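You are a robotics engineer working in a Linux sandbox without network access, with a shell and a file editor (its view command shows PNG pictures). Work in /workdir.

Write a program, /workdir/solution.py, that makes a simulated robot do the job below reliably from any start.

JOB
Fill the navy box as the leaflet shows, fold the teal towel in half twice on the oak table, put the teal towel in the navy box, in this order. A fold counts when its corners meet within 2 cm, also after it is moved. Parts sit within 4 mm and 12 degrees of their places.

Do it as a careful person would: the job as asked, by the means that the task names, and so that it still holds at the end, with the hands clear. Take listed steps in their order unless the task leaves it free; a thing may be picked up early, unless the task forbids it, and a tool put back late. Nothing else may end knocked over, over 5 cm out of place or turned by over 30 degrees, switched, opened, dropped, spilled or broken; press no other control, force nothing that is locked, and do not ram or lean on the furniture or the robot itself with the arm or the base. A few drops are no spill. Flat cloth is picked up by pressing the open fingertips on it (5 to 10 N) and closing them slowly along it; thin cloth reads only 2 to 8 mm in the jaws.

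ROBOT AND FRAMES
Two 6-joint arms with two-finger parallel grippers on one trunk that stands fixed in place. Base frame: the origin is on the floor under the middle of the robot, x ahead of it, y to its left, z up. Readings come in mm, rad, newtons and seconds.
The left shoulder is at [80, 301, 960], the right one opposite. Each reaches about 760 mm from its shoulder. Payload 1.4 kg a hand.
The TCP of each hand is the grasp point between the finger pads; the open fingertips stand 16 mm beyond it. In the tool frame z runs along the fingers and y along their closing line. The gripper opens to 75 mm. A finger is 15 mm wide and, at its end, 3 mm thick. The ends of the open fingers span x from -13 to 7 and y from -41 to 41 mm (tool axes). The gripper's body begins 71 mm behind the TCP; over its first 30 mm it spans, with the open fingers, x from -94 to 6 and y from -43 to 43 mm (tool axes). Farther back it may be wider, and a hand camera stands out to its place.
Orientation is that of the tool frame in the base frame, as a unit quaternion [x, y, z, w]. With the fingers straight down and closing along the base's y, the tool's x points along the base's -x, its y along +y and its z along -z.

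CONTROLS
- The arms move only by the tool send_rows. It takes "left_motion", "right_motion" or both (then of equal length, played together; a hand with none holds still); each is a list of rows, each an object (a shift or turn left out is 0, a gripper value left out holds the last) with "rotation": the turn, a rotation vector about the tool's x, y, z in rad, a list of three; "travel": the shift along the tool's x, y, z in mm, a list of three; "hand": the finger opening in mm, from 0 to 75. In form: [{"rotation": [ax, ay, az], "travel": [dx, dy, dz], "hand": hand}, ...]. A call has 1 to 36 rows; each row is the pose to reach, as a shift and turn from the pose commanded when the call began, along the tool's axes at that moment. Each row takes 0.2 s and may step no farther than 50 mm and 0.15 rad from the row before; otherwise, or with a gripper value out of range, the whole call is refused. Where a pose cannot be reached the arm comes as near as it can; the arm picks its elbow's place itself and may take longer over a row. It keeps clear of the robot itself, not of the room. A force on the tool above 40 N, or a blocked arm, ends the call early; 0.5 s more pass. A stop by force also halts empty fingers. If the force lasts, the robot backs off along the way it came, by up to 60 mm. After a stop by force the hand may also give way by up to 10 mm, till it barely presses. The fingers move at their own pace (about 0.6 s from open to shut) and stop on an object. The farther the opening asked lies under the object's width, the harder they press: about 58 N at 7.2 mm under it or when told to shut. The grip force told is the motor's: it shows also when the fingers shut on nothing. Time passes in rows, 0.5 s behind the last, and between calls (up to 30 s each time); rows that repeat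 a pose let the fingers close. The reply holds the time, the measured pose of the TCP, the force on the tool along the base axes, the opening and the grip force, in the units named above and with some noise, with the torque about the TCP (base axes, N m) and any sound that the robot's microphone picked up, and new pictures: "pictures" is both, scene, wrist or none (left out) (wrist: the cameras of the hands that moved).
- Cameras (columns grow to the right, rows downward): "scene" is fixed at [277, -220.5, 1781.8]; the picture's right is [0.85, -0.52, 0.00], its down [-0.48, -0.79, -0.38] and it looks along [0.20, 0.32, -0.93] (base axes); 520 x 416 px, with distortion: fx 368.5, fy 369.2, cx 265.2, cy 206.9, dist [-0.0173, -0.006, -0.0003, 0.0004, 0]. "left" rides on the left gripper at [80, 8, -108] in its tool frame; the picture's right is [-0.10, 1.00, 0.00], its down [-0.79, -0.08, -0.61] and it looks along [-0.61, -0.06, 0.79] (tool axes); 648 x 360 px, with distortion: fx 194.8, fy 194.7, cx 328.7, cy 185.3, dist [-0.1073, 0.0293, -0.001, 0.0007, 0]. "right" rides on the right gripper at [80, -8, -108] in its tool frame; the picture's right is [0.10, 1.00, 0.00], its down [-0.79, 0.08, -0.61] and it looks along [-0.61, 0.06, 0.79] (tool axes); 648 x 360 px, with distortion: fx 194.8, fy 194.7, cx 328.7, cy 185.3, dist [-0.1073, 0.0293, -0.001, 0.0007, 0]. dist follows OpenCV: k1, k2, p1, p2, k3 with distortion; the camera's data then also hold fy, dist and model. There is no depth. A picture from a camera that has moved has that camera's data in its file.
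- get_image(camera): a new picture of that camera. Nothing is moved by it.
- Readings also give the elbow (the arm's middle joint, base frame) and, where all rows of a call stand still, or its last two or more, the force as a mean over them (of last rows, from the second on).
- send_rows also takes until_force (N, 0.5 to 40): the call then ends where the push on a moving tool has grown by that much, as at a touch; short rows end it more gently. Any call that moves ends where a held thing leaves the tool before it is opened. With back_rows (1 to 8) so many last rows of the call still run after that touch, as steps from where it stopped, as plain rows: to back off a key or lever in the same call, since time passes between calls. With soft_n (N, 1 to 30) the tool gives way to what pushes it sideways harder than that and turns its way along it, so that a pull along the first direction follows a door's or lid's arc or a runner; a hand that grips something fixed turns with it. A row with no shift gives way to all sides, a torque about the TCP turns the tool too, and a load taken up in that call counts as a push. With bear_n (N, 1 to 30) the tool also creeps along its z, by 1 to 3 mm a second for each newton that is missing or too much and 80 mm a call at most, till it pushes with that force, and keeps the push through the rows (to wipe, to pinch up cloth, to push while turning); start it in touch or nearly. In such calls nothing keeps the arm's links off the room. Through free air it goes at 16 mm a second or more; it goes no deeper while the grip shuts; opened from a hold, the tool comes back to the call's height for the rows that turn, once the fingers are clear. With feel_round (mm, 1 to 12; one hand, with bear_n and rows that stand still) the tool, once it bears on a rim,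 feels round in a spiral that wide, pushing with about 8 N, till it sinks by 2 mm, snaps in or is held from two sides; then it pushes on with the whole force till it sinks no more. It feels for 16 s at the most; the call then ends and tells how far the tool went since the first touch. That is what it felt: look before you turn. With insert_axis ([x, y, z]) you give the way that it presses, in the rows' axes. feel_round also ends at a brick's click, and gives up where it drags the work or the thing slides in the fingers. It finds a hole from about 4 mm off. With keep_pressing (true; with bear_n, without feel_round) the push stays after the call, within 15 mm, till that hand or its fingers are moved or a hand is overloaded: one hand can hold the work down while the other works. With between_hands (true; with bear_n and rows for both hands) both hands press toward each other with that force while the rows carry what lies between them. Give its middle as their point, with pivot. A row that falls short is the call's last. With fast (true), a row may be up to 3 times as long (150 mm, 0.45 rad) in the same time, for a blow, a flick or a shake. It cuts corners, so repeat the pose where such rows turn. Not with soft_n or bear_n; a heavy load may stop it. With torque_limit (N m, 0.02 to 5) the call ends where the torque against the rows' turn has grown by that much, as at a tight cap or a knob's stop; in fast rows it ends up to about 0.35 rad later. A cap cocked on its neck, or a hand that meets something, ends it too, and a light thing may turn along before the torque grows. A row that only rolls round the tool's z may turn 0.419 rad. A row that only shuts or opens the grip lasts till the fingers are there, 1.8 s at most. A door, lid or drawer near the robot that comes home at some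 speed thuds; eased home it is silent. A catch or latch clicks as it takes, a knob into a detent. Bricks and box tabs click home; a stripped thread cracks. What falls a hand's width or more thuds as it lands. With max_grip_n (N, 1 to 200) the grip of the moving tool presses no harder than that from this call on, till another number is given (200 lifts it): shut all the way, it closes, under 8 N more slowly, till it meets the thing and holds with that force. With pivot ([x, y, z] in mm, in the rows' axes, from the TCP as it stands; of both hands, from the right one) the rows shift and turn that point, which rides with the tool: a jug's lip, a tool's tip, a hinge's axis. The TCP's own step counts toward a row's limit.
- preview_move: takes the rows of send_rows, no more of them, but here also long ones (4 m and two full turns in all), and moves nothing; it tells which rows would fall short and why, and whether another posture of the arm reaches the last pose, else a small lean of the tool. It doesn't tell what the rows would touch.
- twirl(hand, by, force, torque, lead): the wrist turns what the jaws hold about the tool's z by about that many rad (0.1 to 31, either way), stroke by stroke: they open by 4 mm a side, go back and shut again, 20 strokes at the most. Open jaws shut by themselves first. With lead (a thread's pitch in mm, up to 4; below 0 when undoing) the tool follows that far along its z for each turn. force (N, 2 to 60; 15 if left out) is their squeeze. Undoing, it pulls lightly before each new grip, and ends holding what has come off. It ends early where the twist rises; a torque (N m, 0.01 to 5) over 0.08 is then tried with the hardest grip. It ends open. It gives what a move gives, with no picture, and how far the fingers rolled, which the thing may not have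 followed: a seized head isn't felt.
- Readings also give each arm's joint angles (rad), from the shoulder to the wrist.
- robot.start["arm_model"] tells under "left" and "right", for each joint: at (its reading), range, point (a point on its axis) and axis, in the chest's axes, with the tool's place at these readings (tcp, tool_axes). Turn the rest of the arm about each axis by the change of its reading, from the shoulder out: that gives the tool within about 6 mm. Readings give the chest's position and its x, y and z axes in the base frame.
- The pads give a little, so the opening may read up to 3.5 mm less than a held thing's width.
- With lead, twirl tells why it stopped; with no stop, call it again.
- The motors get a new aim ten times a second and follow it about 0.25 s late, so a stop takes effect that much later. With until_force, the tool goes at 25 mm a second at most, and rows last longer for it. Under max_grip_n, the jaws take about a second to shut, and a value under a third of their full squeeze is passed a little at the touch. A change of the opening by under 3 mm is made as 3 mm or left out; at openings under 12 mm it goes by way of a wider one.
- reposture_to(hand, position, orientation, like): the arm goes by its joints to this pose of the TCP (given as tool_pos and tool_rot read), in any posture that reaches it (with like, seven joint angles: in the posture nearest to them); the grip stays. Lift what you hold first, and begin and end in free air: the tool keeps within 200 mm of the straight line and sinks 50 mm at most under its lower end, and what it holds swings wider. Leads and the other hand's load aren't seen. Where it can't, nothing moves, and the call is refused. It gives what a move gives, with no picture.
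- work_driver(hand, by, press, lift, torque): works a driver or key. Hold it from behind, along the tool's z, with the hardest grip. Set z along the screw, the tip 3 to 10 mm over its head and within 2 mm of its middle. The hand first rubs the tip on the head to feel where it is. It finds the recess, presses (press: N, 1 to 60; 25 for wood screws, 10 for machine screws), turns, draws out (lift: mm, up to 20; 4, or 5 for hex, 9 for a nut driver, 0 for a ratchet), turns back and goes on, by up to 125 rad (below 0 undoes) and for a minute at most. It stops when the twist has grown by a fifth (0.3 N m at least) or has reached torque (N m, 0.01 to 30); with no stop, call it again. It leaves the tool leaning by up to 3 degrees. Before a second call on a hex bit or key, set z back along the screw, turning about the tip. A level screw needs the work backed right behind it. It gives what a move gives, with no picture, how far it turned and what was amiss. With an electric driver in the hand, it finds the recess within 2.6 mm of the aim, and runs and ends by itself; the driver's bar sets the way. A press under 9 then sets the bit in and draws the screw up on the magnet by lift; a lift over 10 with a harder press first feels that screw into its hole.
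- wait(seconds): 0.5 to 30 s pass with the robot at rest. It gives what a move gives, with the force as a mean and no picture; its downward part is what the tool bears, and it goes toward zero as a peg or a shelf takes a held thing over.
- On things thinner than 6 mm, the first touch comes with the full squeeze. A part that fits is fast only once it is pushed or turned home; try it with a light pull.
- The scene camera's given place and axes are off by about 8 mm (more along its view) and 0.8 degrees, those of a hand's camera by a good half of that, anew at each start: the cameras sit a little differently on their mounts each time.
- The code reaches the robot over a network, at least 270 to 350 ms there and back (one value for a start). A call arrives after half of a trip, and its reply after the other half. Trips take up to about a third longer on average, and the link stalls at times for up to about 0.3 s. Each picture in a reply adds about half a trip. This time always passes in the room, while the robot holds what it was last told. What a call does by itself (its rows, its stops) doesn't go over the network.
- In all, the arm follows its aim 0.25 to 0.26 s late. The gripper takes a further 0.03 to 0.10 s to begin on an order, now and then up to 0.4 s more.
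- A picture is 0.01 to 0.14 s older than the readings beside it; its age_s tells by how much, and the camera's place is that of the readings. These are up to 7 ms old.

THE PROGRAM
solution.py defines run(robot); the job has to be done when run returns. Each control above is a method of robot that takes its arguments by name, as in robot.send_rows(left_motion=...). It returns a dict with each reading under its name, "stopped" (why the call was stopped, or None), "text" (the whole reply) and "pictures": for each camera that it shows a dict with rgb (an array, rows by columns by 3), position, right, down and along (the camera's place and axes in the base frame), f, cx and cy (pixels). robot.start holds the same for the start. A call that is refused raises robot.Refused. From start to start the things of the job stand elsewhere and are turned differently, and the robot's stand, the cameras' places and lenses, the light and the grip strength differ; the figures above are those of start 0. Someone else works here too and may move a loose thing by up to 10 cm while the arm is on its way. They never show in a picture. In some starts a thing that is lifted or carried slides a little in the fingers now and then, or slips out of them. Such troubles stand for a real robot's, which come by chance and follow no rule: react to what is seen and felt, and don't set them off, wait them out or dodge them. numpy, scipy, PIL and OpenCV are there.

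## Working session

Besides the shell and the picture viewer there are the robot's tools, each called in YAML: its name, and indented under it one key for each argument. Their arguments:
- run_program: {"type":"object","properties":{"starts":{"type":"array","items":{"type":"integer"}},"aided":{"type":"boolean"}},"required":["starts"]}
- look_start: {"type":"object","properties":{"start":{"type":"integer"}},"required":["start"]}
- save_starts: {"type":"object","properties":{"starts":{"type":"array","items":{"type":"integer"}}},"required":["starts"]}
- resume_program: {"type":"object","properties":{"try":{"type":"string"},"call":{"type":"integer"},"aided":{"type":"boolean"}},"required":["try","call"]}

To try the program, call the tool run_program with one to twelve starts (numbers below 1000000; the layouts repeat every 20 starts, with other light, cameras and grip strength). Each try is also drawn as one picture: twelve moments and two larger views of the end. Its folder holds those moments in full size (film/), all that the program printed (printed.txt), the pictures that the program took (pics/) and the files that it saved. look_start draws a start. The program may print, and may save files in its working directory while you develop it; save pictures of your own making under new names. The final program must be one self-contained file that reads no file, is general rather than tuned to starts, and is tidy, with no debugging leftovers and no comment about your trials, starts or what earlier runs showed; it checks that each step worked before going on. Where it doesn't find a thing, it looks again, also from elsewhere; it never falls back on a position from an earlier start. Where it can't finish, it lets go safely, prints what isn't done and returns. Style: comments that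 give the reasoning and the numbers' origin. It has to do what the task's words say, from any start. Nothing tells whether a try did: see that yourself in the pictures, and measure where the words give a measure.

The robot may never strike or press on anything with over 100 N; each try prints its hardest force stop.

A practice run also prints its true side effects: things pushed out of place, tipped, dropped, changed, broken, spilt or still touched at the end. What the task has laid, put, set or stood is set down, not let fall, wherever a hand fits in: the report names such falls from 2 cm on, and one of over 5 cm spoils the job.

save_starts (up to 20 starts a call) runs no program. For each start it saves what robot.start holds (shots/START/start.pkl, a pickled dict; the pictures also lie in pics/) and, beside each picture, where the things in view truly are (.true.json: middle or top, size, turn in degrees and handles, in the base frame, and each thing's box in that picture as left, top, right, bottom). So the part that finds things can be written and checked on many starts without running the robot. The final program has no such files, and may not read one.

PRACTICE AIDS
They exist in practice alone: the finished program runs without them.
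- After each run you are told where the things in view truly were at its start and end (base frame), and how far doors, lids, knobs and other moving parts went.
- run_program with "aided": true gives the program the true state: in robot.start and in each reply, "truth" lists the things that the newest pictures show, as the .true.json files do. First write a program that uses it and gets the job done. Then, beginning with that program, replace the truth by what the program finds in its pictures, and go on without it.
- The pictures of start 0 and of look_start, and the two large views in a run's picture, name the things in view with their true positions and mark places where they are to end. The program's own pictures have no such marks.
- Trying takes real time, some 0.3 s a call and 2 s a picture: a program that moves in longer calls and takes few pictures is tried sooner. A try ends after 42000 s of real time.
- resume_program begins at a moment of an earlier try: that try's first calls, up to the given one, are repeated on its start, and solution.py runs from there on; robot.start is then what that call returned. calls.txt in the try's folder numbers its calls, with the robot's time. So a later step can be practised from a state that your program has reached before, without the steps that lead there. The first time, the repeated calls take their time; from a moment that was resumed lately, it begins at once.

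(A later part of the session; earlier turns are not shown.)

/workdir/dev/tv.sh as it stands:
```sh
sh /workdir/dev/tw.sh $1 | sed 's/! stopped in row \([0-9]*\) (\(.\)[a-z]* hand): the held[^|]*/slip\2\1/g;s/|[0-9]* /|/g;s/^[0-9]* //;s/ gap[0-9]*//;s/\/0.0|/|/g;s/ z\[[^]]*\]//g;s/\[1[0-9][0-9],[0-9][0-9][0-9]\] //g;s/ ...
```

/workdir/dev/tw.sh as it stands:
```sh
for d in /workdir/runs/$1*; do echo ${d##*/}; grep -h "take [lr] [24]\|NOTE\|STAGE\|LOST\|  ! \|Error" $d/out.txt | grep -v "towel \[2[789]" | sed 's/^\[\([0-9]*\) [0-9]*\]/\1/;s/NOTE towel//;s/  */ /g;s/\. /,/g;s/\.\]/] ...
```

run_program:
  starts: [40,41,42,53,56,57,58,59,61,66,70,72]
  aided: true

```text
start 40: the program ran to its end; ended at 308 s after 155 calls; force stops 0; side effects: none; picture: runs/085_start40/film.png
truly, at the start (base frame, mm): white gift ball middle [735.0, 385.0, 761.0], turned 12.0 degrees; yellow gift ball middle [394.0, 487.0, 761.0], turned -163.0 degrees; pink gift ball middle [489.0, 522.0, 761.0], turned -95.0 degrees; orange golf tee middle [384.0, 335.0, 781.0], turned -91.0 degrees; orange golf tee middle [419.0, 336.0, 781.0], turned -91.0 degrees; orange golf tee middle [455.0, 335.0, 781.0], turned -91.0 degrees; orange golf tee middle [491.0, 335.0, 781.0], turned -91.0 degrees; silver pitch repairer middle [539.0, 333.0, 782.0], turned -91.0 degrees; red ball marker middle [589.0, 333.0, 766.0], turned -91.0 degrees; teal towel middle [502.0, 53.0, 743.0], its own corners [[360.0, 252.0, 743.0], [357.0, -129.0, 743.0], [635.0, -141.0, 743.0], [638.0, 240.0, 745.0]], 100% lying open; oak table top [690.0, 50.0, 740.0], turned -90.0 degrees; navy box top [611.0, -285.0, 746.0], turned -90.0 degrees; wooden stock block middle [491.0, 372.0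, 751.0], turned -91.0 degrees; navy box middle [550.0, -285.0, 757.0], turned -90.0 degrees
truly, at the end (base frame, mm): white gift ball middle [735.0, 385.0, 761.0], turned 12.0 degrees; yellow gift ball middle [579.0, 468.0, 773.0], turned -143.0 degrees; pink gift ball middle [419.0, 472.0, 773.0], turned -77.0 degrees; orange golf tee middle [388.0, 402.0, 781.0], turned -90.0 degrees; orange golf tee middle [424.0, 403.0, 781.0], turned -92.0 degrees; orange golf tee middle [460.0, 402.0, 781.0], turned -93.0 degrees; orange golf tee middle [495.0, 402.0, 781.0], turned -91.0 degrees; silver pitch repairer middle [541.0, 400.0, 782.0], turned -91.0 degrees; red ball marker middle [592.0, 397.0, 766.0], turned -91.0 degrees; teal towel middle [605.0, -303.0, 760.0], its own corners [[533.0, -219.0, 755.0], [530.0, -222.0, 768.0], [523.0, -227.0, 772.0], [536.0, -230.0, 749.0]], 27% lying open; oak table top [690.0, 50.0, 740.0], turned -90.0 degrees; navy box top [611.0, -285.0, 746.0], turned -90.0 degrees; navy box middle [550.0, -285.0, 757.0], turned -90.0 degrees; wooden stock block middle [494.0, 438.0, 751.0], turned -91.0 degrees

start 41: the program ran to its end; ended at 342 s after 165 calls; force stops 0; side effects: none; picture: runs/085_start41/film.png
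truly, at the start (base frame, mm): white gift ball middle [305.0, 432.0, 761.0], turned 110.0 degrees; yellow gift ball middle [629.0, 479.0, 761.0], turned 8.0 degrees; pink gift ball middle [480.0, 465.0, 773.0], turned -180.0 degrees; orange golf tee middle [369.0, 395.0, 781.0], turned -90.0 degrees; orange golf tee middle [404.0, 396.0, 781.0], turned -90.0 degrees; orange golf tee middle [440.0, 396.0, 781.0], turned -90.0 degrees; orange golf tee middle [476.0, 396.0, 781.0], turned -90.0 degrees; silver pitch repairer middle [524.0, 395.0, 782.0], turned -90.0 degrees; red ball marker middle [574.0, 395.0, 766.0], turned -90.0 degrees; teal towel middle [525.0, 139.0, 743.0], its own corners [[379.0, 335.0, 743.0], [383.0, -45.0, 743.0], [662.0, -53.0, 743.0], [658.0, 328.0, 745.0]], 100% lying open; oak table top [640.0, 100.0, 740.0], turned -90.0 degrees; navy box top [561.0, -235.0, 746.0], turned -90.0 degrees; navy box middle [500.0, -235.0, 757.0], turned -90.0 degrees; wooden stock block middle [475.0, 432.0, 751.0], turned -90.0 degrees
truly, at the end (base frame, mm): white gift ball middle [305.0, 432.0, 761.0], turned 110.0 degrees; yellow gift ball middle [573.0, 517.0, 773.0], turned 73.0 degrees; pink gift ball middle [413.0, 521.0, 773.0], turned 149.0 degrees; orange golf tee middle [380.0, 454.0, 781.0], turned -90.0 degrees; orange golf tee middle [416.0, 449.0, 781.0], turned -92.0 degrees; orange golf tee middle [452.0, 448.0, 781.0], turned -92.0 degrees; orange golf tee middle [488.0, 448.0, 781.0], turned -91.0 degrees; silver pitch repairer middle [536.0, 448.0, 782.0], turned -92.0 degrees; red ball marker middle [586.0, 447.0, 766.0], turned -92.0 degrees; teal towel middle [559.0, -239.0, 759.0], its own corners [[482.0, -150.0,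 754.0], [485.0, -151.0, 765.0], [486.0, -159.0, 771.0], [488.0, -162.0, 749.0]], 27% lying open; oak table top [640.0, 100.0, 740.0], turned -90.0 degrees; navy box top [561.0, -235.0, 746.0], turned -90.0 degrees; navy box middle [500.0, -235.0, 757.0], turned -90.0 degrees; wooden stock block middle [487.0, 487.0, 751.0], turned -92.0 degrees

start 42: the program ran to its end; ended at 355 s after 184 calls; force stops 0; side effects: none; picture: runs/085_start42/film.png
truly, at the start (base frame, mm): white gift ball middle [267.0, 434.0, 761.0], turned -61.0 degrees; yellow gift ball middle [591.0, 507.0, 761.0], turned -176.0 degrees; pink gift ball middle [339.0, 548.0, 761.0], turned 150.0 degrees; orange golf tee middle [350.0, 321.0, 781.0], turned -92.0 degrees; orange golf tee middle [386.0, 322.0, 781.0], turned -92.0 degrees; orange golf tee middle [422.0, 320.0, 781.0], turned -92.0 degrees; orange golf tee middle [458.0, 319.0, 781.0], turned -92.0 degrees; silver pitch repairer middle [506.0, 317.0, 782.0], turned -92.0 degrees; red ball marker middle [556.0, 315.0, 766.0], turned -92.0 degrees; teal towel middle [381.0, 89.0, 743.0], its own corners [[245.0, 292.0, 743.0], [230.0, -88.0, 743.0], [508.0, -109.0, 743.0], [523.0, 271.0, 745.0]], 100% lying open; oak table top [540.0, 50.0, 740.0], turned -90.0 degrees; navy box top [461.0, -285.0, 746.0], turned -90.0 degrees; navy box middle [400.0, -285.0, 757.0], turned -90.0 degrees; wooden stock block middle [458.0, 356.0, 751.0], turned -92.0 degrees
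truly, at the end (base frame, mm): white gift ball middle [267.0, 434.0, 761.0], turned -61.0 degrees; yellow gift ball middle [544.0, 481.0, 773.0], turned -84.0 degrees; pink gift ball middle [387.0, 513.0, 773.0], turned 107.0 degrees; orange golf tee middle [344.0, 451.0, 781.0], turned -116.0 degrees; orange golf tee middle [414.0, 448.0, 766.0], turned 115.0 degrees; orange golf tee middle [414.0, 438.0, 781.0], turned -101.0 degrees; orange golf tee middle [445.0, 427.0, 781.0], turned -86.0 degrees; silver pitch repairer middle [495.0, 420.0, 782.0], turned -102.0 degrees; red ball marker middle [545.0, 408.0, 766.0], turned -102.0 degrees; teal towel middle [458.0, -299.0, 759.0], its own corners [[384.0, -216.0, 755.0], [392.0, -206.0, 767.0], [385.0, -214.0, 769.0], [387.0, -222.0, 749.0]], 27% lying open; oak table top [540.0, 50.0, 740.0], turned -90.0 degrees; navy box top [461.0, -285.0, 746.0], turned -90.0 degrees; navy box middle [400.0, -285.0, 757.0], turned -90.0 degrees; wooden stock block middle [454.0, 466.0, 751.0], turned -101.0 degrees

start 53: the program ran to its end; ended at 292 s after 140 calls; force stops 0; side effects: none; picture: runs/085_start53/film.png
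truly, at the start (base frame, mm): white gift ball middle [630.0, 428.0, 761.0], turned -135.0 degrees; yellow gift ball middle [341.0, 489.0, 761.0], turned 105.0 degrees; pink gift ball middle [379.0, 405.0, 773.0], turned -93.0 degrees; orange golf tee middle [344.0, 337.0, 781.0], turned -93.0 degrees; orange golf tee middle [379.0, 336.0, 781.0], turned -93.0 degrees; orange golf tee middle [415.0, 334.0, 781.0], turned -93.0 degrees; orange golf tee middle [451.0, 332.0, 781.0], turned -93.0 degrees; silver pitch repairer middle [499.0, 329.0, 782.0], turned -93.0 degrees; red ball marker middle [549.0, 326.0, 766.0], turned -93.0 degrees; teal towel middle [563.0, 71.0, 743.0], its own corners [[404.0, 256.0, 743.0], [435.0, -123.0, 743.0], [713.0, -110.0, 743.0], [682.0, 269.0, 745.0]], 100% lying open; oak table top [640.0, 50.0, 740.0], turned -90.0 degrees; navy box top [561.0, -285.0, 746.0], turned -90.0 degrees; navy box middle [500.0, -285.0, 757.0], turned -90.0 degrees; wooden stock block middle [452.0, 369.0, 751.0], turned -93.0 degrees
truly, at the end (base frame, mm): white gift ball middle [630.0, 428.0, 761.0], turned -135.0 degrees; yellow gift ball middle [539.0, 515.0, 773.0], turned 156.0 degrees; pink gift ball middle [380.0, 526.0, 773.0], turned -94.0 degrees; orange golf tee middle [344.0, 456.0, 781.0], turned -94.0 degrees; orange golf tee middle [381.0, 457.0, 781.0], turned -95.0 degrees; orange golf tee middle [416.0, 455.0, 781.0], turned -95.0 degrees; orange golf tee middle [452.0, 453.0, 781.0], turned -94.0 degrees; silver pitch repairer middle [498.0, 448.0, 782.0], turned -94.0 degrees; red ball marker middle [549.0, 443.0, 766.0], turned -94.0 degrees; teal towel middle [555.0, -290.0, 759.0], its own corners [[475.0, -206.0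, 755.0], [478.0, -209.0, 767.0], [474.0, -219.0, 771.0], [480.0, -214.0, 749.0]], 27% lying open; oak table top [640.0, 50.0, 740.0], turned -90.0 degrees; navy box top [561.0, -285.0, 746.0], turned -90.0 degrees; navy box middle [500.0, -285.0, 757.0], turned -90.0 degrees; wooden stock block middle [452.0, 488.0, 751.0], turned -94.0 degrees

start 56: the program ran to its end; ended at 286 s after 140 calls; force stops 0; side effects: none; picture: runs/085_start56/film.png
truly, at the start (base frame, mm): white gift ball middle [692.0, 350.0, 761.0], turned -152.0 degrees; yellow gift ball middle [616.0, 491.0, 761.0], turned 177.0 degrees; pink gift ball middle [372.0, 510.0, 761.0], turned -47.0 degrees; orange golf tee middle [319.0, 345.0, 781.0], turned -90.0 degrees; orange golf tee middle [354.0, 346.0, 781.0], turned -90.0 degrees; orange golf tee middle [390.0, 346.0, 781.0], turned -90.0 degrees; orange golf tee middle [426.0, 346.0, 781.0], turned -90.0 degrees; silver pitch repairer middle [474.0, 345.0, 782.0], turned -90.0 degrees; red ball marker middle [524.0, 345.0, 766.0], turned -90.0 degrees; teal towel middle [473.0, 55.0, 743.0], its own corners [[328.0, 252.0, 743.0], [331.0, -129.0, 743.0], [609.0, -136.0, 743.0], [606.0, 244.0, 745.0]], 100% lying open; oak table top [590.0, 50.0, 740.0], turned -90.0 degrees; navy box top [511.0, -285.0, 746.0], turned -90.0 degrees; wooden stock block middle [425.0, 382.0, 751.0], turned -90.0 degrees; navy box middle [450.0, -285.0, 757.0], turned -90.0 degrees
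truly, at the end (base frame, mm): white gift ball middle [692.0, 350.0, 761.0], turned -152.0 degrees; yellow gift ball middle [616.0, 491.0, 761.0], turned 177.0 degrees; pink gift ball middle [352.0, 497.0, 773.0], turned -30.0 degrees; orange golf tee middle [318.0, 429.0, 781.0], turned -92.0 degrees; orange golf tee middle [354.0, 429.0, 781.0], turned -101.0 degrees; orange golf tee middle [390.0, 428.0, 781.0], turned -94.0 degrees; orange golf tee middle [426.0, 428.0, 781.0], turned -92.0 degrees; silver pitch repairer middle [474.0, 425.0, 782.0], turned -92.0 degrees; red ball marker middle [527.0, 425.0, 766.0], turned -91.0 degrees; teal towel middle [513.0, -287.0, 759.0], its own corners [[435.0, -201.0, 754.0], [440.0, -205.0, 767.0], [439.0, -209.0, 772.0], [438.0, -211.0, 749.0]], 27% lying open; oak table top [590.0, 50.0, 740.0], turned -90.0 degrees; navy box top [511.0, -285.0, 746.0], turned -90.0 degrees; navy box middle [450.0, -285.0, 757.0], turned -90.0 degrees; wooden stock block middle [427.0, 463.0, 751.0], turned -91.0 degrees

start 57: the program ran to its end; ended at 323 s after 171 calls; force stops 0; side effects: none; picture: runs/085_start57/film.png
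truly, at the start (base frame, mm): white gift ball middle [366.0, 292.0, 761.0], turned -100.0 degrees; yellow gift ball middle [589.0, 487.0, 761.0], turned 61.0 degrees; pink gift ball middle [456.0, 527.0, 761.0], turned -142.0 degrees; orange golf tee middle [443.0, 314.0, 781.0], turned -85.0 degrees; orange golf tee middle [478.0, 318.0, 781.0], turned -85.0 degrees; orange golf tee middle [514.0, 321.0, 781.0], turned -85.0 degrees; orange golf tee middle [550.0, 324.0, 781.0], turned -85.0 degrees; silver pitch repairer middle [597.0, 327.0, 782.0], turned -85.0 degrees; red ball marker middle [647.0, 331.0, 766.0], turned -85.0 degrees; teal towel middle [576.0, 66.0, 743.0], its own corners [[437.0, 267.0, 743.0], [428.0, -114.0, 743.0], [706.0, -130.0, 743.0], [715.0, 251.0, 745.0]], 100% lying open; oak table top [690.0, 50.0, 740.0], turned -90.0 degrees; navy box top [611.0, -285.0, 746.0], turned -90.0 degrees; navy box middle [550.0, -285.0, 757.0], turned -90.0 degrees; wooden stock block middle [545.0, 360.0, 751.0], turned -85.0 degrees
truly, at the end (base frame, mm): white gift ball middle [366.0, 292.0, 761.0], turned -100.0 degrees; yellow gift ball middle [631.0, 484.0, 773.0], turned 2.0 degrees; pink gift ball middle [471.0, 474.0, 773.0], turned -113.0 degrees; orange golf tee middle [445.0, 403.0, 781.0], turned -93.0 degrees; orange golf tee middle [482.0, 402.0, 781.0], turned -71.0 degrees; orange golf tee middle [513.0, 408.0, 781.0], turned -71.0 degrees; orange golf tee middle [550.0, 410.0, 781.0], turned -90.0 degrees; silver pitch repairer middle [596.0, 412.0, 782.0], turned -86.0 degrees; red ball marker middle [651.0, 417.0, 766.0], turned -85.0 degrees; teal towel middle [616.0, -303.0, 759.0], its own corners [[556.0, -215.0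, 756.0], [547.0, -215.0, 766.0], [548.0, -214.0, 772.0], [553.0, -219.0, 749.0]], 27% lying open; oak table top [690.0, 50.0, 740.0], turned -90.0 degrees; navy box top [611.0, -285.0, 746.0], turned -90.0 degrees; navy box middle [550.0, -285.0, 757.0], turned -90.0 degrees; wooden stock block middle [548.0, 446.0, 751.0], turned -86.0 degrees

start 58: the program ran to its end; ended at 310 s after 155 calls; force stops 0; side effects: none; picture: runs/085_start58/film.png
truly, at the start (base frame, mm): white gift ball middle [493.0, 465.0, 761.0], turned 170.0 degrees; yellow gift ball middle [663.0, 346.0, 761.0], turned 80.0 degrees; pink gift ball middle [360.0, 454.0, 761.0], turned -113.0 degrees; orange golf tee middle [369.0, 295.0, 781.0], turned -90.0 degrees; orange golf tee middle [404.0, 296.0, 781.0], turned -90.0 degrees; orange golf tee middle [440.0, 296.0, 781.0], turned -90.0 degrees; orange golf tee middle [476.0, 296.0, 781.0], turned -90.0 degrees; silver pitch repairer middle [524.0, 295.0, 782.0], turned -90.0 degrees; red ball marker middle [574.0, 295.0, 766.0], turned -90.0 degrees; teal towel middle [468.0, 21.0, 743.0], its own corners [[301.0, 199.0, 743.0], [348.0, -178.0, 743.0], [626.0, -154.0, 743.0], [578.0, 224.0, 745.0]], 100% lying open; oak table top [640.0, 0.0, 740.0], turned -90.0 degrees; navy box top [561.0, -335.0, 746.0], turned -90.0 degrees; navy box middle [500.0, -335.0, 757.0], turned -90.0 degrees; wooden stock block middle [475.0, 332.0, 751.0], turned -90.0 degrees
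truly, at the end (base frame, mm): white gift ball middle [564.0, 497.0, 773.0], turned -115.0 degrees; yellow gift ball middle [663.0, 346.0, 761.0], turned 80.0 degrees; pink gift ball middle [404.0, 502.0, 773.0], turned -101.0 degrees; orange golf tee middle [371.0, 435.0, 781.0], turned -91.0 degrees; orange golf tee middle [407.0, 433.0, 781.0], turned -91.0 degrees; orange golf tee middle [441.0, 431.0, 781.0], turned -92.0 degrees; orange golf tee middle [477.0, 429.0, 781.0], turned -92.0 degrees; silver pitch repairer middle [524.0, 428.0, 782.0], turned -92.0 degrees; red ball marker middle [577.0, 427.0, 766.0], turned -91.0 degrees; teal towel middle [559.0, -343.0, 759.0], its own corners [[489.0, -254.0, 755.0], [486.0, -257.0, 767.0], [487.0, -259.0, 772.0], [494.0, -263.0, 749.0]], 26% lying open; oak table top [640.0, 0.0, 740.0], turned -90.0 degrees; navy box top [561.0, -335.0, 746.0], turned -90.0 degrees; navy box middle [500.0, -335.0, 757.0], turned -90.0 degrees; wooden stock block middle [478.0, 467.0, 751.0], turned -92.0 degrees

start 59: the program ran to its end; ended at 257 s after 123 calls; force stops 0; side effects: none; picture: runs/085_start59/film.png
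truly, at the start (base frame, mm): white gift ball middle [636.0, 490.0, 761.0], turned 135.0 degrees; yellow gift ball middle [420.0, 573.0, 761.0], turned -119.0 degrees; pink gift ball middle [538.0, 363.0, 761.0], turned -115.0 degrees; orange golf tee middle [230.0, 382.0, 781.0], turned -87.0 degrees; orange golf tee middle [265.0, 385.0, 781.0], turned -87.0 degrees; orange golf tee middle [301.0, 387.0, 781.0], turned -87.0 degrees; orange golf tee middle [337.0, 388.0, 781.0], turned -87.0 degrees; silver pitch repairer middle [385.0, 390.0, 782.0], turned -87.0 degrees; red ball marker middle [435.0, 392.0, 766.0], turned -87.0 degrees; teal towel middle [389.0, 139.0, 743.0], its own corners [[238.0, 331.0, 743.0], [253.0, -49.0, 743.0], [531.0, -48.0, 743.0], [516.0, 332.0, 745.0]], 100% lying open; oak table top [540.0, 100.0, 740.0], turned -90.0 degrees; navy box top [461.0, -235.0, 746.0], turned -90.0 degrees; wooden stock block middle [334.0, 425.0, 751.0], turned -87.0 degrees; navy box middle [400.0, -235.0, 757.0], turned -90.0 degrees
truly, at the end (base frame, mm): white gift ball middle [636.0, 490.0, 761.0], turned 135.0 degrees; yellow gift ball middle [420.0, 573.0, 761.0], turned -119.0 degrees; pink gift ball middle [538.0, 363.0, 761.0], turned -115.0 degrees; orange golf tee middle [227.0, 425.0, 781.0], turned -87.0 degrees; orange golf tee middle [261.0, 427.0, 781.0], turned -87.0 degrees; orange golf tee middle [297.0, 428.0, 781.0], turned -86.0 degrees; orange golf tee middle [333.0, 434.0, 781.0], turned -88.0 degrees; silver pitch repairer middle [379.0, 434.0, 782.0], turned -87.0 degrees; red ball marker middle [434.0, 438.0, 766.0], turned -87.0 degrees; teal towel middle [463.0, -247.0, 759.0], its own corners [[392.0, -155.0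, 754.0], [399.0, -155.0, 769.0], [393.0, -164.0, 770.0], [393.0, -165.0, 749.0]], 27% lying open; oak table top [540.0, 100.0, 740.0], turned -90.0 degrees; navy box top [461.0, -235.0, 746.0], turned -90.0 degrees; navy box middle [400.0, -235.0, 757.0], turned -90.0 degrees; wooden stock block middle [331.0, 469.0, 751.0], turned -87.0 degrees; leaflet middle [717.0, -7.0, 873.0], turned -82.0 degrees

start 61: the program ran to its end; ended at 328 s after 166 calls; force stops 0; side effects: none; picture: runs/085_start61/film.png
truly, at the start (base frame, mm): white gift ball middle [305.0, 432.0, 761.0], turned 110.0 degrees; yellow gift ball middle [629.0, 479.0, 761.0], turned 8.0 degrees; pink gift ball middle [480.0, 465.0, 773.0], turned -180.0 degrees; orange golf tee middle [369.0, 395.0, 781.0], turned -90.0 degrees; orange golf tee middle [404.0, 396.0, 781.0], turned -90.0 degrees; orange golf tee middle [440.0, 396.0, 781.0], turned -90.0 degrees; orange golf tee middle [476.0, 396.0, 781.0], turned -90.0 degrees; silver pitch repairer middle [524.0, 395.0, 782.0], turned -90.0 degrees; red ball marker middle [574.0, 395.0, 766.0], turned -90.0 degrees; teal towel middle [525.0, 139.0, 743.0], its own corners [[379.0, 335.0, 743.0], [383.0, -45.0, 743.0], [662.0, -53.0, 743.0], [658.0, 328.0, 745.0]], 100% lying open; oak table top [640.0, 100.0, 740.0], turned -90.0 degrees; navy box top [561.0, -235.0, 746.0], turned -90.0 degrees; wooden stock block middle [475.0, 432.0, 751.0], turned -90.0 degrees; navy box middle [500.0, -235.0, 757.0], turned -90.0 degrees
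truly, at the end (base frame, mm): white gift ball middle [305.0, 432.0, 761.0], turned 110.0 degrees; yellow gift ball middle [565.0, 513.0, 773.0], turned 64.0 degrees; pink gift ball middle [406.0, 529.0, 773.0], turned 145.0 degrees; orange golf tee middle [369.0, 464.0, 781.0], turned -94.0 degrees; orange golf tee middle [405.0, 460.0, 781.0], turned -95.0 degrees; orange golf tee middle [441.0, 454.0, 781.0], turned -97.0 degrees; orange golf tee middle [477.0, 453.0, 781.0], turned -98.0 degrees; silver pitch repairer middle [523.0, 447.0, 782.0], turned -96.0 degrees; red ball marker middle [572.0, 441.0, 766.0], turned -96.0 degrees; teal towel middle [559.0, -244.0, 759.0], its own corners [[484.0, -158.0, 755.0], [482.0, -161.0, 768.0], [483.0, -171.0, 772.0], [486.0, -164.0, 749.0]], 27% lying open; oak table top [640.0, 100.0, 740.0], turned -90.0 degrees; navy box top [561.0, -235.0, 746.0], turned -90.0 degrees; navy box middle [500.0, -235.0, 757.0], turned -90.0 degrees; wooden stock block middle [477.0, 489.0, 751.0], turned -96.0 degrees

start 66: the program ran to its end; ended at 319 s after 154 calls; force stops 0; side effects: none; picture: runs/085_start66/film.png
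truly, at the start (base frame, mm): white gift ball middle [732.0, 383.0, 761.0], turned -121.0 degrees; yellow gift ball middle [488.0, 523.0, 761.0], turned -53.0 degrees; pink gift ball middle [414.0, 453.0, 761.0], turned 97.0 degrees; orange golf tee middle [369.0, 295.0, 781.0], turned -90.0 degrees; orange golf tee middle [404.0, 296.0, 781.0], turned -90.0 degrees; orange golf tee middle [440.0, 296.0, 781.0], turned -90.0 degrees; orange golf tee middle [476.0, 296.0, 781.0], turned -90.0 degrees; silver pitch repairer middle [524.0, 295.0, 782.0], turned -90.0 degrees; red ball marker middle [574.0, 295.0, 766.0], turned -90.0 degrees; teal towel middle [514.0, 6.0, 743.0], its own corners [[382.0, 212.0, 743.0], [360.0, -168.0, 743.0], [637.0, -194.0, 743.0], [659.0, 186.0, 745.0]], 100% lying open; oak table top [640.0, 0.0, 740.0], turned -90.0 degrees; navy box top [561.0, -335.0, 746.0], turned -90.0 degrees; navy box middle [500.0, -335.0, 757.0], turned -90.0 degrees; wooden stock block middle [475.0, 332.0, 751.0], turned -90.0 degrees
truly, at the end (base frame, mm): white gift ball middle [732.0, 383.0, 761.0], turned -121.0 degrees; yellow gift ball middle [561.0, 492.0, 773.0], turned 17.0 degrees; pink gift ball middle [401.0, 495.0, 773.0], turned 114.0 degrees; orange golf tee middle [369.0, 427.0, 781.0], turned -91.0 degrees; orange golf tee middle [405.0, 427.0, 781.0], turned -92.0 degrees; orange golf tee middle [441.0, 426.0, 781.0], turned -92.0 degrees; orange golf tee middle [477.0, 425.0, 781.0], turned -91.0 degrees; silver pitch repairer middle [524.0, 423.0, 782.0], turned -91.0 degrees; red ball marker middle [574.0, 420.0, 766.0], turned -91.0 degrees; teal towel middle [567.0, -348.0, 759.0], its own corners [[500.0, -255.0,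 755.0], [500.0, -258.0, 766.0], [504.0, -258.0, 771.0], [504.0, -264.0, 749.0]], 26% lying open; oak table top [640.0, 0.0, 740.0], turned -90.0 degrees; navy box top [561.0, -335.0, 746.0], turned -90.0 degrees; navy box middle [500.0, -335.0, 757.0], turned -90.0 degrees; wooden stock block middle [476.0, 461.0, 751.0], turned -91.0 degrees

start 70: the program ran to its end; ended at 284 s after 143 calls; force stops 0; side effects: none; picture: runs/085_start70/film.png
truly, at the start (base frame, mm): white gift ball middle [520.0, 449.0, 761.0], turned -154.0 degrees; yellow gift ball middle [711.0, 340.0, 761.0], turned -168.0 degrees; pink gift ball middle [628.0, 257.0, 761.0], turned -13.0 degrees; orange golf tee middle [351.0, 289.0, 781.0], turned -92.0 degrees; orange golf tee middle [387.0, 290.0, 781.0], turned -92.0 degrees; orange golf tee middle [423.0, 288.0, 781.0], turned -92.0 degrees; orange golf tee middle [459.0, 287.0, 781.0], turned -92.0 degrees; silver pitch repairer middle [506.0, 285.0, 782.0], turned -92.0 degrees; red ball marker middle [557.0, 283.0, 766.0], turned -92.0 degrees; teal towel middle [558.0, 37.0, 743.0], its own corners [[421.0, 239.0, 743.0], [409.0, -141.0, 743.0], [686.0, -160.0, 743.0], [699.0, 220.0, 745.0]], 100% lying open; oak table top [640.0, 0.0, 740.0], turned -90.0 degrees; navy box top [561.0, -335.0, 746.0], turned -90.0 degrees; wooden stock block middle [458.0, 324.0, 751.0], turned -92.0 degrees; navy box middle [500.0, -335.0, 757.0], turned -90.0 degrees
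truly, at the end (base frame, mm): white gift ball middle [383.0, 497.0, 773.0], turned 158.0 degrees; yellow gift ball middle [711.0, 340.0, 761.0], turned -168.0 degrees; pink gift ball middle [628.0, 257.0, 761.0], turned -13.0 degrees; orange golf tee middle [350.0, 429.0, 781.0], turned -91.0 degrees; orange golf tee middle [386.0, 428.0, 781.0], turned -92.0 degrees; orange golf tee middle [422.0, 427.0, 781.0], turned -91.0 degrees; orange golf tee middle [458.0, 426.0, 781.0], turned -91.0 degrees; silver pitch repairer middle [503.0, 423.0, 782.0], turned -92.0 degrees; red ball marker middle [555.0, 422.0, 766.0], turned -92.0 degrees; teal towel middle [561.0, -341.0, 759.0], its own corners [[483.0, -259.0, 755.0], [481.0, -262.0, 766.0], [481.0, -265.0, 772.0], [487.0, -268.0, 749.0]], 27% lying open; oak table top [640.0, 0.0, 740.0], turned -90.0 degrees; navy box top [561.0, -335.0, 746.0], turned -90.0 degrees; navy box middle [500.0, -335.0, 757.0], turned -90.0 degrees; wooden stock block middle [457.0, 462.0, 751.0], turned -92.0 degrees

start 72: the program ran to its end; ended at 266 s after 129 calls; force stops 0; side effects: none; picture: runs/085_start72/film.png
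truly, at the start (base frame, mm): white gift ball middle [381.0, 582.0, 761.0], turned -11.0 degrees; yellow gift ball middle [665.0, 368.0, 761.0], turned -10.0 degrees; pink gift ball middle [597.0, 580.0, 761.0], turned -14.0 degrees; orange golf tee middle [309.0, 384.0, 781.0], turned -95.0 degrees; orange golf tee middle [345.0, 382.0, 781.0], turned -95.0 degrees; orange golf tee middle [381.0, 379.0, 781.0], turned -95.0 degrees; orange golf tee middle [416.0, 376.0, 781.0], turned -95.0 degrees; silver pitch repairer middle [464.0, 371.0, 782.0], turned -95.0 degrees; red ball marker middle [514.0, 367.0, 766.0], turned -95.0 degrees; teal towel middle [470.0, 98.0, 743.0], its own corners [[326.0, 296.0, 743.0], [327.0, -85.0, 743.0], [605.0, -95.0, 743.0], [604.0, 286.0, 745.0]], 100% lying open; oak table top [590.0, 100.0, 740.0], turned -90.0 degrees; navy box top [511.0, -235.0, 746.0], turned -90.0 degrees; wooden stock block middle [418.0, 413.0, 751.0], turned -95.0 degrees; navy box middle [450.0, -235.0, 757.0], turned -90.0 degrees
truly, at the end (base frame, mm): white gift ball middle [381.0, 582.0, 761.0], turned -11.0 degrees; yellow gift ball middle [665.0, 368.0, 761.0], turned -10.0 degrees; pink gift ball middle [597.0, 580.0, 761.0], turned -14.0 degrees; orange golf tee middle [308.0, 444.0, 781.0], turned -99.0 degrees; orange golf tee middle [345.0, 441.0, 781.0], turned -93.0 degrees; orange golf tee middle [379.0, 438.0, 781.0], turned -98.0 degrees; orange golf tee middle [415.0, 435.0, 781.0], turned -96.0 degrees; silver pitch repairer middle [463.0, 429.0, 782.0], turned -95.0 degrees; red ball marker middle [514.0, 426.0, 766.0], turned -95.0 degrees; teal towel middle [515.0, -243.0, 759.0], its own corners [[442.0, -148.0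, 754.0], [445.0, -159.0, 767.0], [451.0, -159.0, 773.0], [447.0, -159.0, 749.0]], 26% lying open; oak table top [590.0, 100.0, 740.0], turned -90.0 degrees; navy box top [511.0, -235.0, 746.0], turned -90.0 degrees; navy box middle [450.0, -235.0, 757.0], turned -90.0 degrees; wooden stock block middle [418.0, 471.0, 751.0], turned -95.0 degrees
```

```bash
cd /workdir && sh dev/tv.sh 085
```

```text
085_40	L[-1,9] R[-4,12]|l 2 [44,46] [46,35] op 7.1 0.60|[-2,10][4,4][7,2] ** 12|r 4 [69,42] [74,46] op 8.1 0.45|[-3,11][-6,8][-13,3] ** 13|
085_41	L[-3,9] R[-6,13]|l 2 [47,47] [51,36] op 6.5 0.30|[-3,10][5,9][10,4] ** 14|r 4 [70,41] [81,49] op 8.5 0.40|[-6,12][-3,11][-2,3] ** 13|
085_42	slipl3|L[1,8] R[ 5,13]|l 2 [43,46] [48,38] op 5.9 0.20|[0,10][10,15][7,7] ** 18|r 4 [68,43] [78,45] op 9.0 0.20|[-3,6][5,16][-2,8] ** 17|
085_53	L[-1,8] R[-2,13]|l 2 [44,49] [46,38] op 7.3 0.25|[-2,7][5,3][4,-2] ** 11|r 4 [69,42] [83,56] op 8.4 0.40|[-5,8][-2,5][-6,-5] ** 13|
085_56	L[-1,10] R[-3,14]|l 2 [43,49] [48,42] op 7.4 0.20|[-1,10][7,7][9,3] ** 12|r 4 [70,44] [77,57] op 8.6 0.20|[-3,10][2,6][1,2] ** 10|
085_57	slipl3|L[6,6] R[-4,14]|l 2 [47,46] [48,36] op 6.3 0.55|[6,7][4,4][9,3] ** 9|r 4 [69,42] [76,50] op 10.0 0.40|[3,4][-6,4][-5,5] ** 9|
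085_58	L[-2,8] R[-5,14]|l 2 [44,47] [48,39] op 7.1 0.30|[-2,11][-1,6][4,3] ** 11|r 4 [68,41] [76,48] op 9.0 0.40|[-5,9][-8,6][-7,4] ** 10|
085_59	L[ 2,10] R[ 1,15]|l 2 [43,46] [49,42] op 5.7 0.20|[1,10][11,12][7,5] ** 16|r 4 [70,42] [76,55] op 9.2 0.20|[-1,10][6,10][0,1] ** 12|
085_61	L[ 1,10] R[-5,13]|l 2 [43,48] [46,33] op 7.3 0.25|[0,9][2,7][4,2] ** 9|r 4 [69,42] [75,48] op 8.7 0.40|[-2,6][-4,3][-3,-7] ** 13|
085_66	L[-4,8] R[-3,10]|l 2 [46,48] [51,40] op 6.7 0.30|[-4,9][0,7][5,4] ** 10|r 4 [68,42] [73,46] op 9.0 0.30|[-4,9][-4,6][0,6] ** 10|
085_70	L[-1,12] R[-8,15]|l 2 [44,48] [52,41] op 5.5 0.35|[0,11][3,11][8,8] ** 11|r 4 [71,40] [76,44] op 8.9 0.30|[-4,9][-6,6][-6,3] ** 10|
085_72	L[-3,12] R[-7,14]|l 2 [42,51] [46,43] op 6.9 0.20|[-4,13][0,3][7,1] ** 16|r 4 [71,43] [76,56] op 8.6 0.20|[-5,11][-2,0][4,0] ** 14|
```

```bash
cd /workdir; cp -r src src_085; head -c 1500 runs/085_start42/out.txt; cat src/70_block.py
```

```text
[81 146]   ! stopped in row 3 (left hand): the held thing left the tool; the commanded pose is now the measured one []
[120 205] checkpoint look
[122 210] open [287. 387.]
[129 224]  take l 1 inset [ 10. -37.] tip [ 10. -33.] op 3.9 F 6.0 -0.25/0.0
[136 239]  take r 1 inset [ 9. 35.] tip [10. 32.] op 3.9 F 7.0 -0.40/0.0
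[142 251]  foot [ 3. -3.] [[5.0, 189.0], [-11.0, -192.0]]
[145 255]  foot [2. 1.] [[3.0, 188.0], [-13.0, -192.0]]
[148 258]  foot [-0. -1.] [[4.0, 189.0], [-13.0, -191.0]]
[154 277] STAGE 0 [149. 386.] L[1. 8.] R[ 5. 13.] gap119
[154 277] checkpoint f1
[160 290]  take l 2 inset [43. 46.] tip [48. 38.] op 5.9 F 5.0 0.20/0.0
[167 307] STAGE 1 [138. 182.] 2nd[0,10] 3rd[10,15] top[7,7] z[4,18,22] ** 18
[167 307] checkpoint f2
[175 333]  take r 4 inset [68. 43.] tip [78. 45.] op 9.0 F 10.0 0.20/0.0
[184 355] STAGE 2 [155. 197.] 2nd[-3,6] 3rd[5,16] top[-2,8] z[6,18,20] ** 17 bay[ 1. -7.]
[184 355] checkpoint f3
[184 355] real 879


# ---------------------------------------------------------------- the block

class Carrier:
    """No arm reaches both the block and the box. So one arm carries the block to the open
    towel, where the other reaches it, and puts it back when it is empty."""

    OPENING = 44.0  # one finger in the middle cup, the other outside: 22 mm of wood between

    def __init__(self, bench):
        self.bench = bench
        self.home = None  # where the block stood before it was first taken
        self.parts = PARTS  # those that it has yet to deliver

    @property
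    def arm(self):
        return self.bench.fetcher

    def grasp(self, *places):
        """The lean needed to hold the block at all these places, and the tool's pose on it."""
        for lean in np.radians([0, 6, -6, 12, 18, 24]):
            grasp = holding(np.array([2.0 + 8 * lean, 59.0, 9.5]), hand_axes(0, lean), FINGERTIP)
            if all(self.arm.slack((place @ grasp).raised(lift)) > REACH_MARGIN + 0.03
                   for place in places for lift in (0, 45)):
                return abs(lean), grasp
        return math.inf, None

    def effort(self, place):
        """How hard it is to empty the block at this place."""
        bench = self.bench
        cost = 0.0
        for part in self.parts:
            cost += part.plan(bench.filler, place, bench.box)[0] / (2 if part.flat else 8)
            if cost == math.inf:
                return cost
        return cost + min(sum(ball_axes(arm, place @ cup)[0] for arm in (bench.filler, bench.fetcher))
                          for cup in BLOCK_CUPS[:2]) / 2

    def balls_in_way(self, goal):
        """The balls that the block would strike on its way, and one that fills its middle cup."""
        block = self.bench.block

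        def in_way(ball):
            if within(block.inv() @ ball, 0, BLOCK_SIZE[:2]):
                return norm((ball - block @ BLOCK_CUPS[1])[:2]) < 16
            return any(box_distance(ball, block.blend(goal, share), -BLOCK_SIZE / 2, BLOCK_SIZE * [0.5, 0.5, 3])
                       < BALL_R + 6 for share in np.linspace(0.1, 1, 10))

        return [colour for colour, ball in self.bench.balls.items() if in_way(ball)]

    def station(self):
        """The best place for the block: well on the towel and clear of the box."""
        bench = self.bench
        corners = BLOCK_SIZE * [[0.5, 0.5, 0], [0.5, -0.5, 0], [-0.5, 0.5, 0], [-0.5, -0.5, 0]]
        best = (math.inf, None)
        for swing, x, y in itertools.product(np.radians([0, -20, 20, -40, 40]), (-25, 0, -50, 25, -75, -95),
                                             range(-100, 101, 25)):
            place = Pose(bench.towel @ [x, y, LAYER], about_z(bench.box.yaw + swing))
            if np.abs(bench.box.inv() @ (place @ corners))[:, 1].min() < BOX_SIZE[1] / 2 + 30:
                continue
            cost = 0.3 * abs(swing) + 0.003 * abs(x + 25) + 0.5 * len(self.balls_in_way(place))
            # The block may land 15 mm off; if that could put a part out of reach, it costs more.
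            farther = place.shifted(about_z(bench.filler.bearing(place.p)) @ [15, 0, 0])
            for more in (lambda: self.grasp(bench.block, place)[0], lambda: self.effort(place),
                         lambda: 0.6 * (self.effort(farther) == math.inf)):
                cost += more() if cost < best[0] else 0.0
            if cost < best[0]:
                best = (cost, place)
        if best[1] is None:
            raise Trouble("no place for the block is within reach of both arms")
        return best[1]

    def held(self):
        return 19 < self.arm.opening < 30

    def carry(self, goal):
        """One go at carrying the block; wherever it ends, it is set down and let go."""
        bench, arm = self.bench, self.arm

        def above(block):
            grasp = self.grasp(block, goal)[1]
            if grasp is None:
                raise Trouble("the block stands out of reach")
            return (block @ grasp).raised(45)

        _, here, hover = bench.visit(arm, "block", above, self.OPENING)
        if here is None:
            return
        self.home = self.home or bench.block
        taken = hover.raised(-45)
        arm.move(taken.raised(20), 14)
        arm.settle(taken.raised(20), 1.5, 9)
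        if not arm.approach(taken, 5, 2.5):
            arm.move(taken.raised(45), 12)
            return
        arm.grip(0, max_grip_n=200)
        # It is carried just clear of the towel's edge, so that a slip does no harm.
        start, hold = bench.block, arm.pose.inv() @ here
        reached = start
        for share in (0, 0, 0.3, 0.65, 1):
            pose = start.blend(goal, share).at_height(TABLE_Z + 19) @ hold.inv()
            if not (self.held() and arm.move(pose, 22 if share else 7, 0)):
                break
            reached = start.blend(goal, share)
            arm.settle(pose, 3.0)
            hold = self.in_hand(hold)
        else:
            arm.move(goal.raised(7) @ hold.inv(), 6)
            arm.settle(goal.raised(7) @ hold.inv(), 3.0)
        if self.held():
            # As the table takes the weight, the droop goes out of the arm. Wood on wood strikes
            # hard, so this is done at 12 mm a second.
            reached = bench.landmark("block", arm.pose @ hold).pose
            arm.droop = np.zeros(6)
            arm.play(arm.line(inverse(arm.side, arm.aim), arm.row(reached @ hold.inv()), 2.5), 0)
        arm.droop = np.zeros(6)
        arm.grip(self.OPENING)
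        arm.move(arm.pose.raised(45), 12)
        bench.marks["block"] = bench.landmark("block", reached)
        for colour, ball in bench.balls.items():
            if within(start.inv() @ ball, 0, BLOCK_SIZE[:2]):
                bench.balls[colour] = bench.block @ (start.inv() @ ball)
        if bench.watch(arm, "block")[1] is None:
            bench.find_again("block")

    def in_hand(self, hold):
        """The block tips a little in the fingers; see how it now hangs from the tool."""
        view = self.arm.look()
        sighting = Landmark(block_edges, view.tool @ hold).spot(view, 6, 3)
        return view.tool.inv() @ view.pose @ sighting[0].inv() if sighting else hold

    def move_to(self, goal, close_enough):
        for _ in range(7):
            in_way = self.balls_in_way(goal)
            if in_way:
                Balls(self.bench).stow(in_way[0])
                continue
            self.carry(goal)
            gap = self.bench.block.twist_to(goal)
            if norm(gap[3:5]) < close_enough and abs(gap[2]) < 0.12:
                return
        raise Trouble("the block could not be carried")

    def bring(self):
        if self.effort(self.bench.block) > 1.5:
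            self.move_to(self.station(), 15)

    def serve(self, part):
        """Bring the block again if it has come to stand where the part cannot be reached."""
        if part.plan(self.bench.filler, self.bench.block, self.bench.box)[1] is None:
            self.parts = PARTS[PARTS.index(part):]
            self.bring()

    def put_aside(self, bed):
        """Take the block off the towel, to its home or beyond: the hands need 5 cm between it
        and the towel's end, where that is to be folded."""
        bench = self.bench
        home = self.home or bench.block
        lack = TOWEL_SIZE[1] / 2 + 50 - (bed.inv() @ home @ (BLOCK_SIZE * grid(1, 1) / 2))[:, 1].min()
        places = [home.shifted(bed.R @ [x, share * max(lack, 0), 0]) for share in (1, 0.6, 0) for x in (0, -25, -50)]
        place = next((place for place in places if self.grasp(bench.block, place)[1]), home)
        if norm(place.p - bench.block.p) > 15:
            self.move_to(place, 15)

    def put_back(self):
        if self.home is not None:
            self.move_to(self.home, 12)
```

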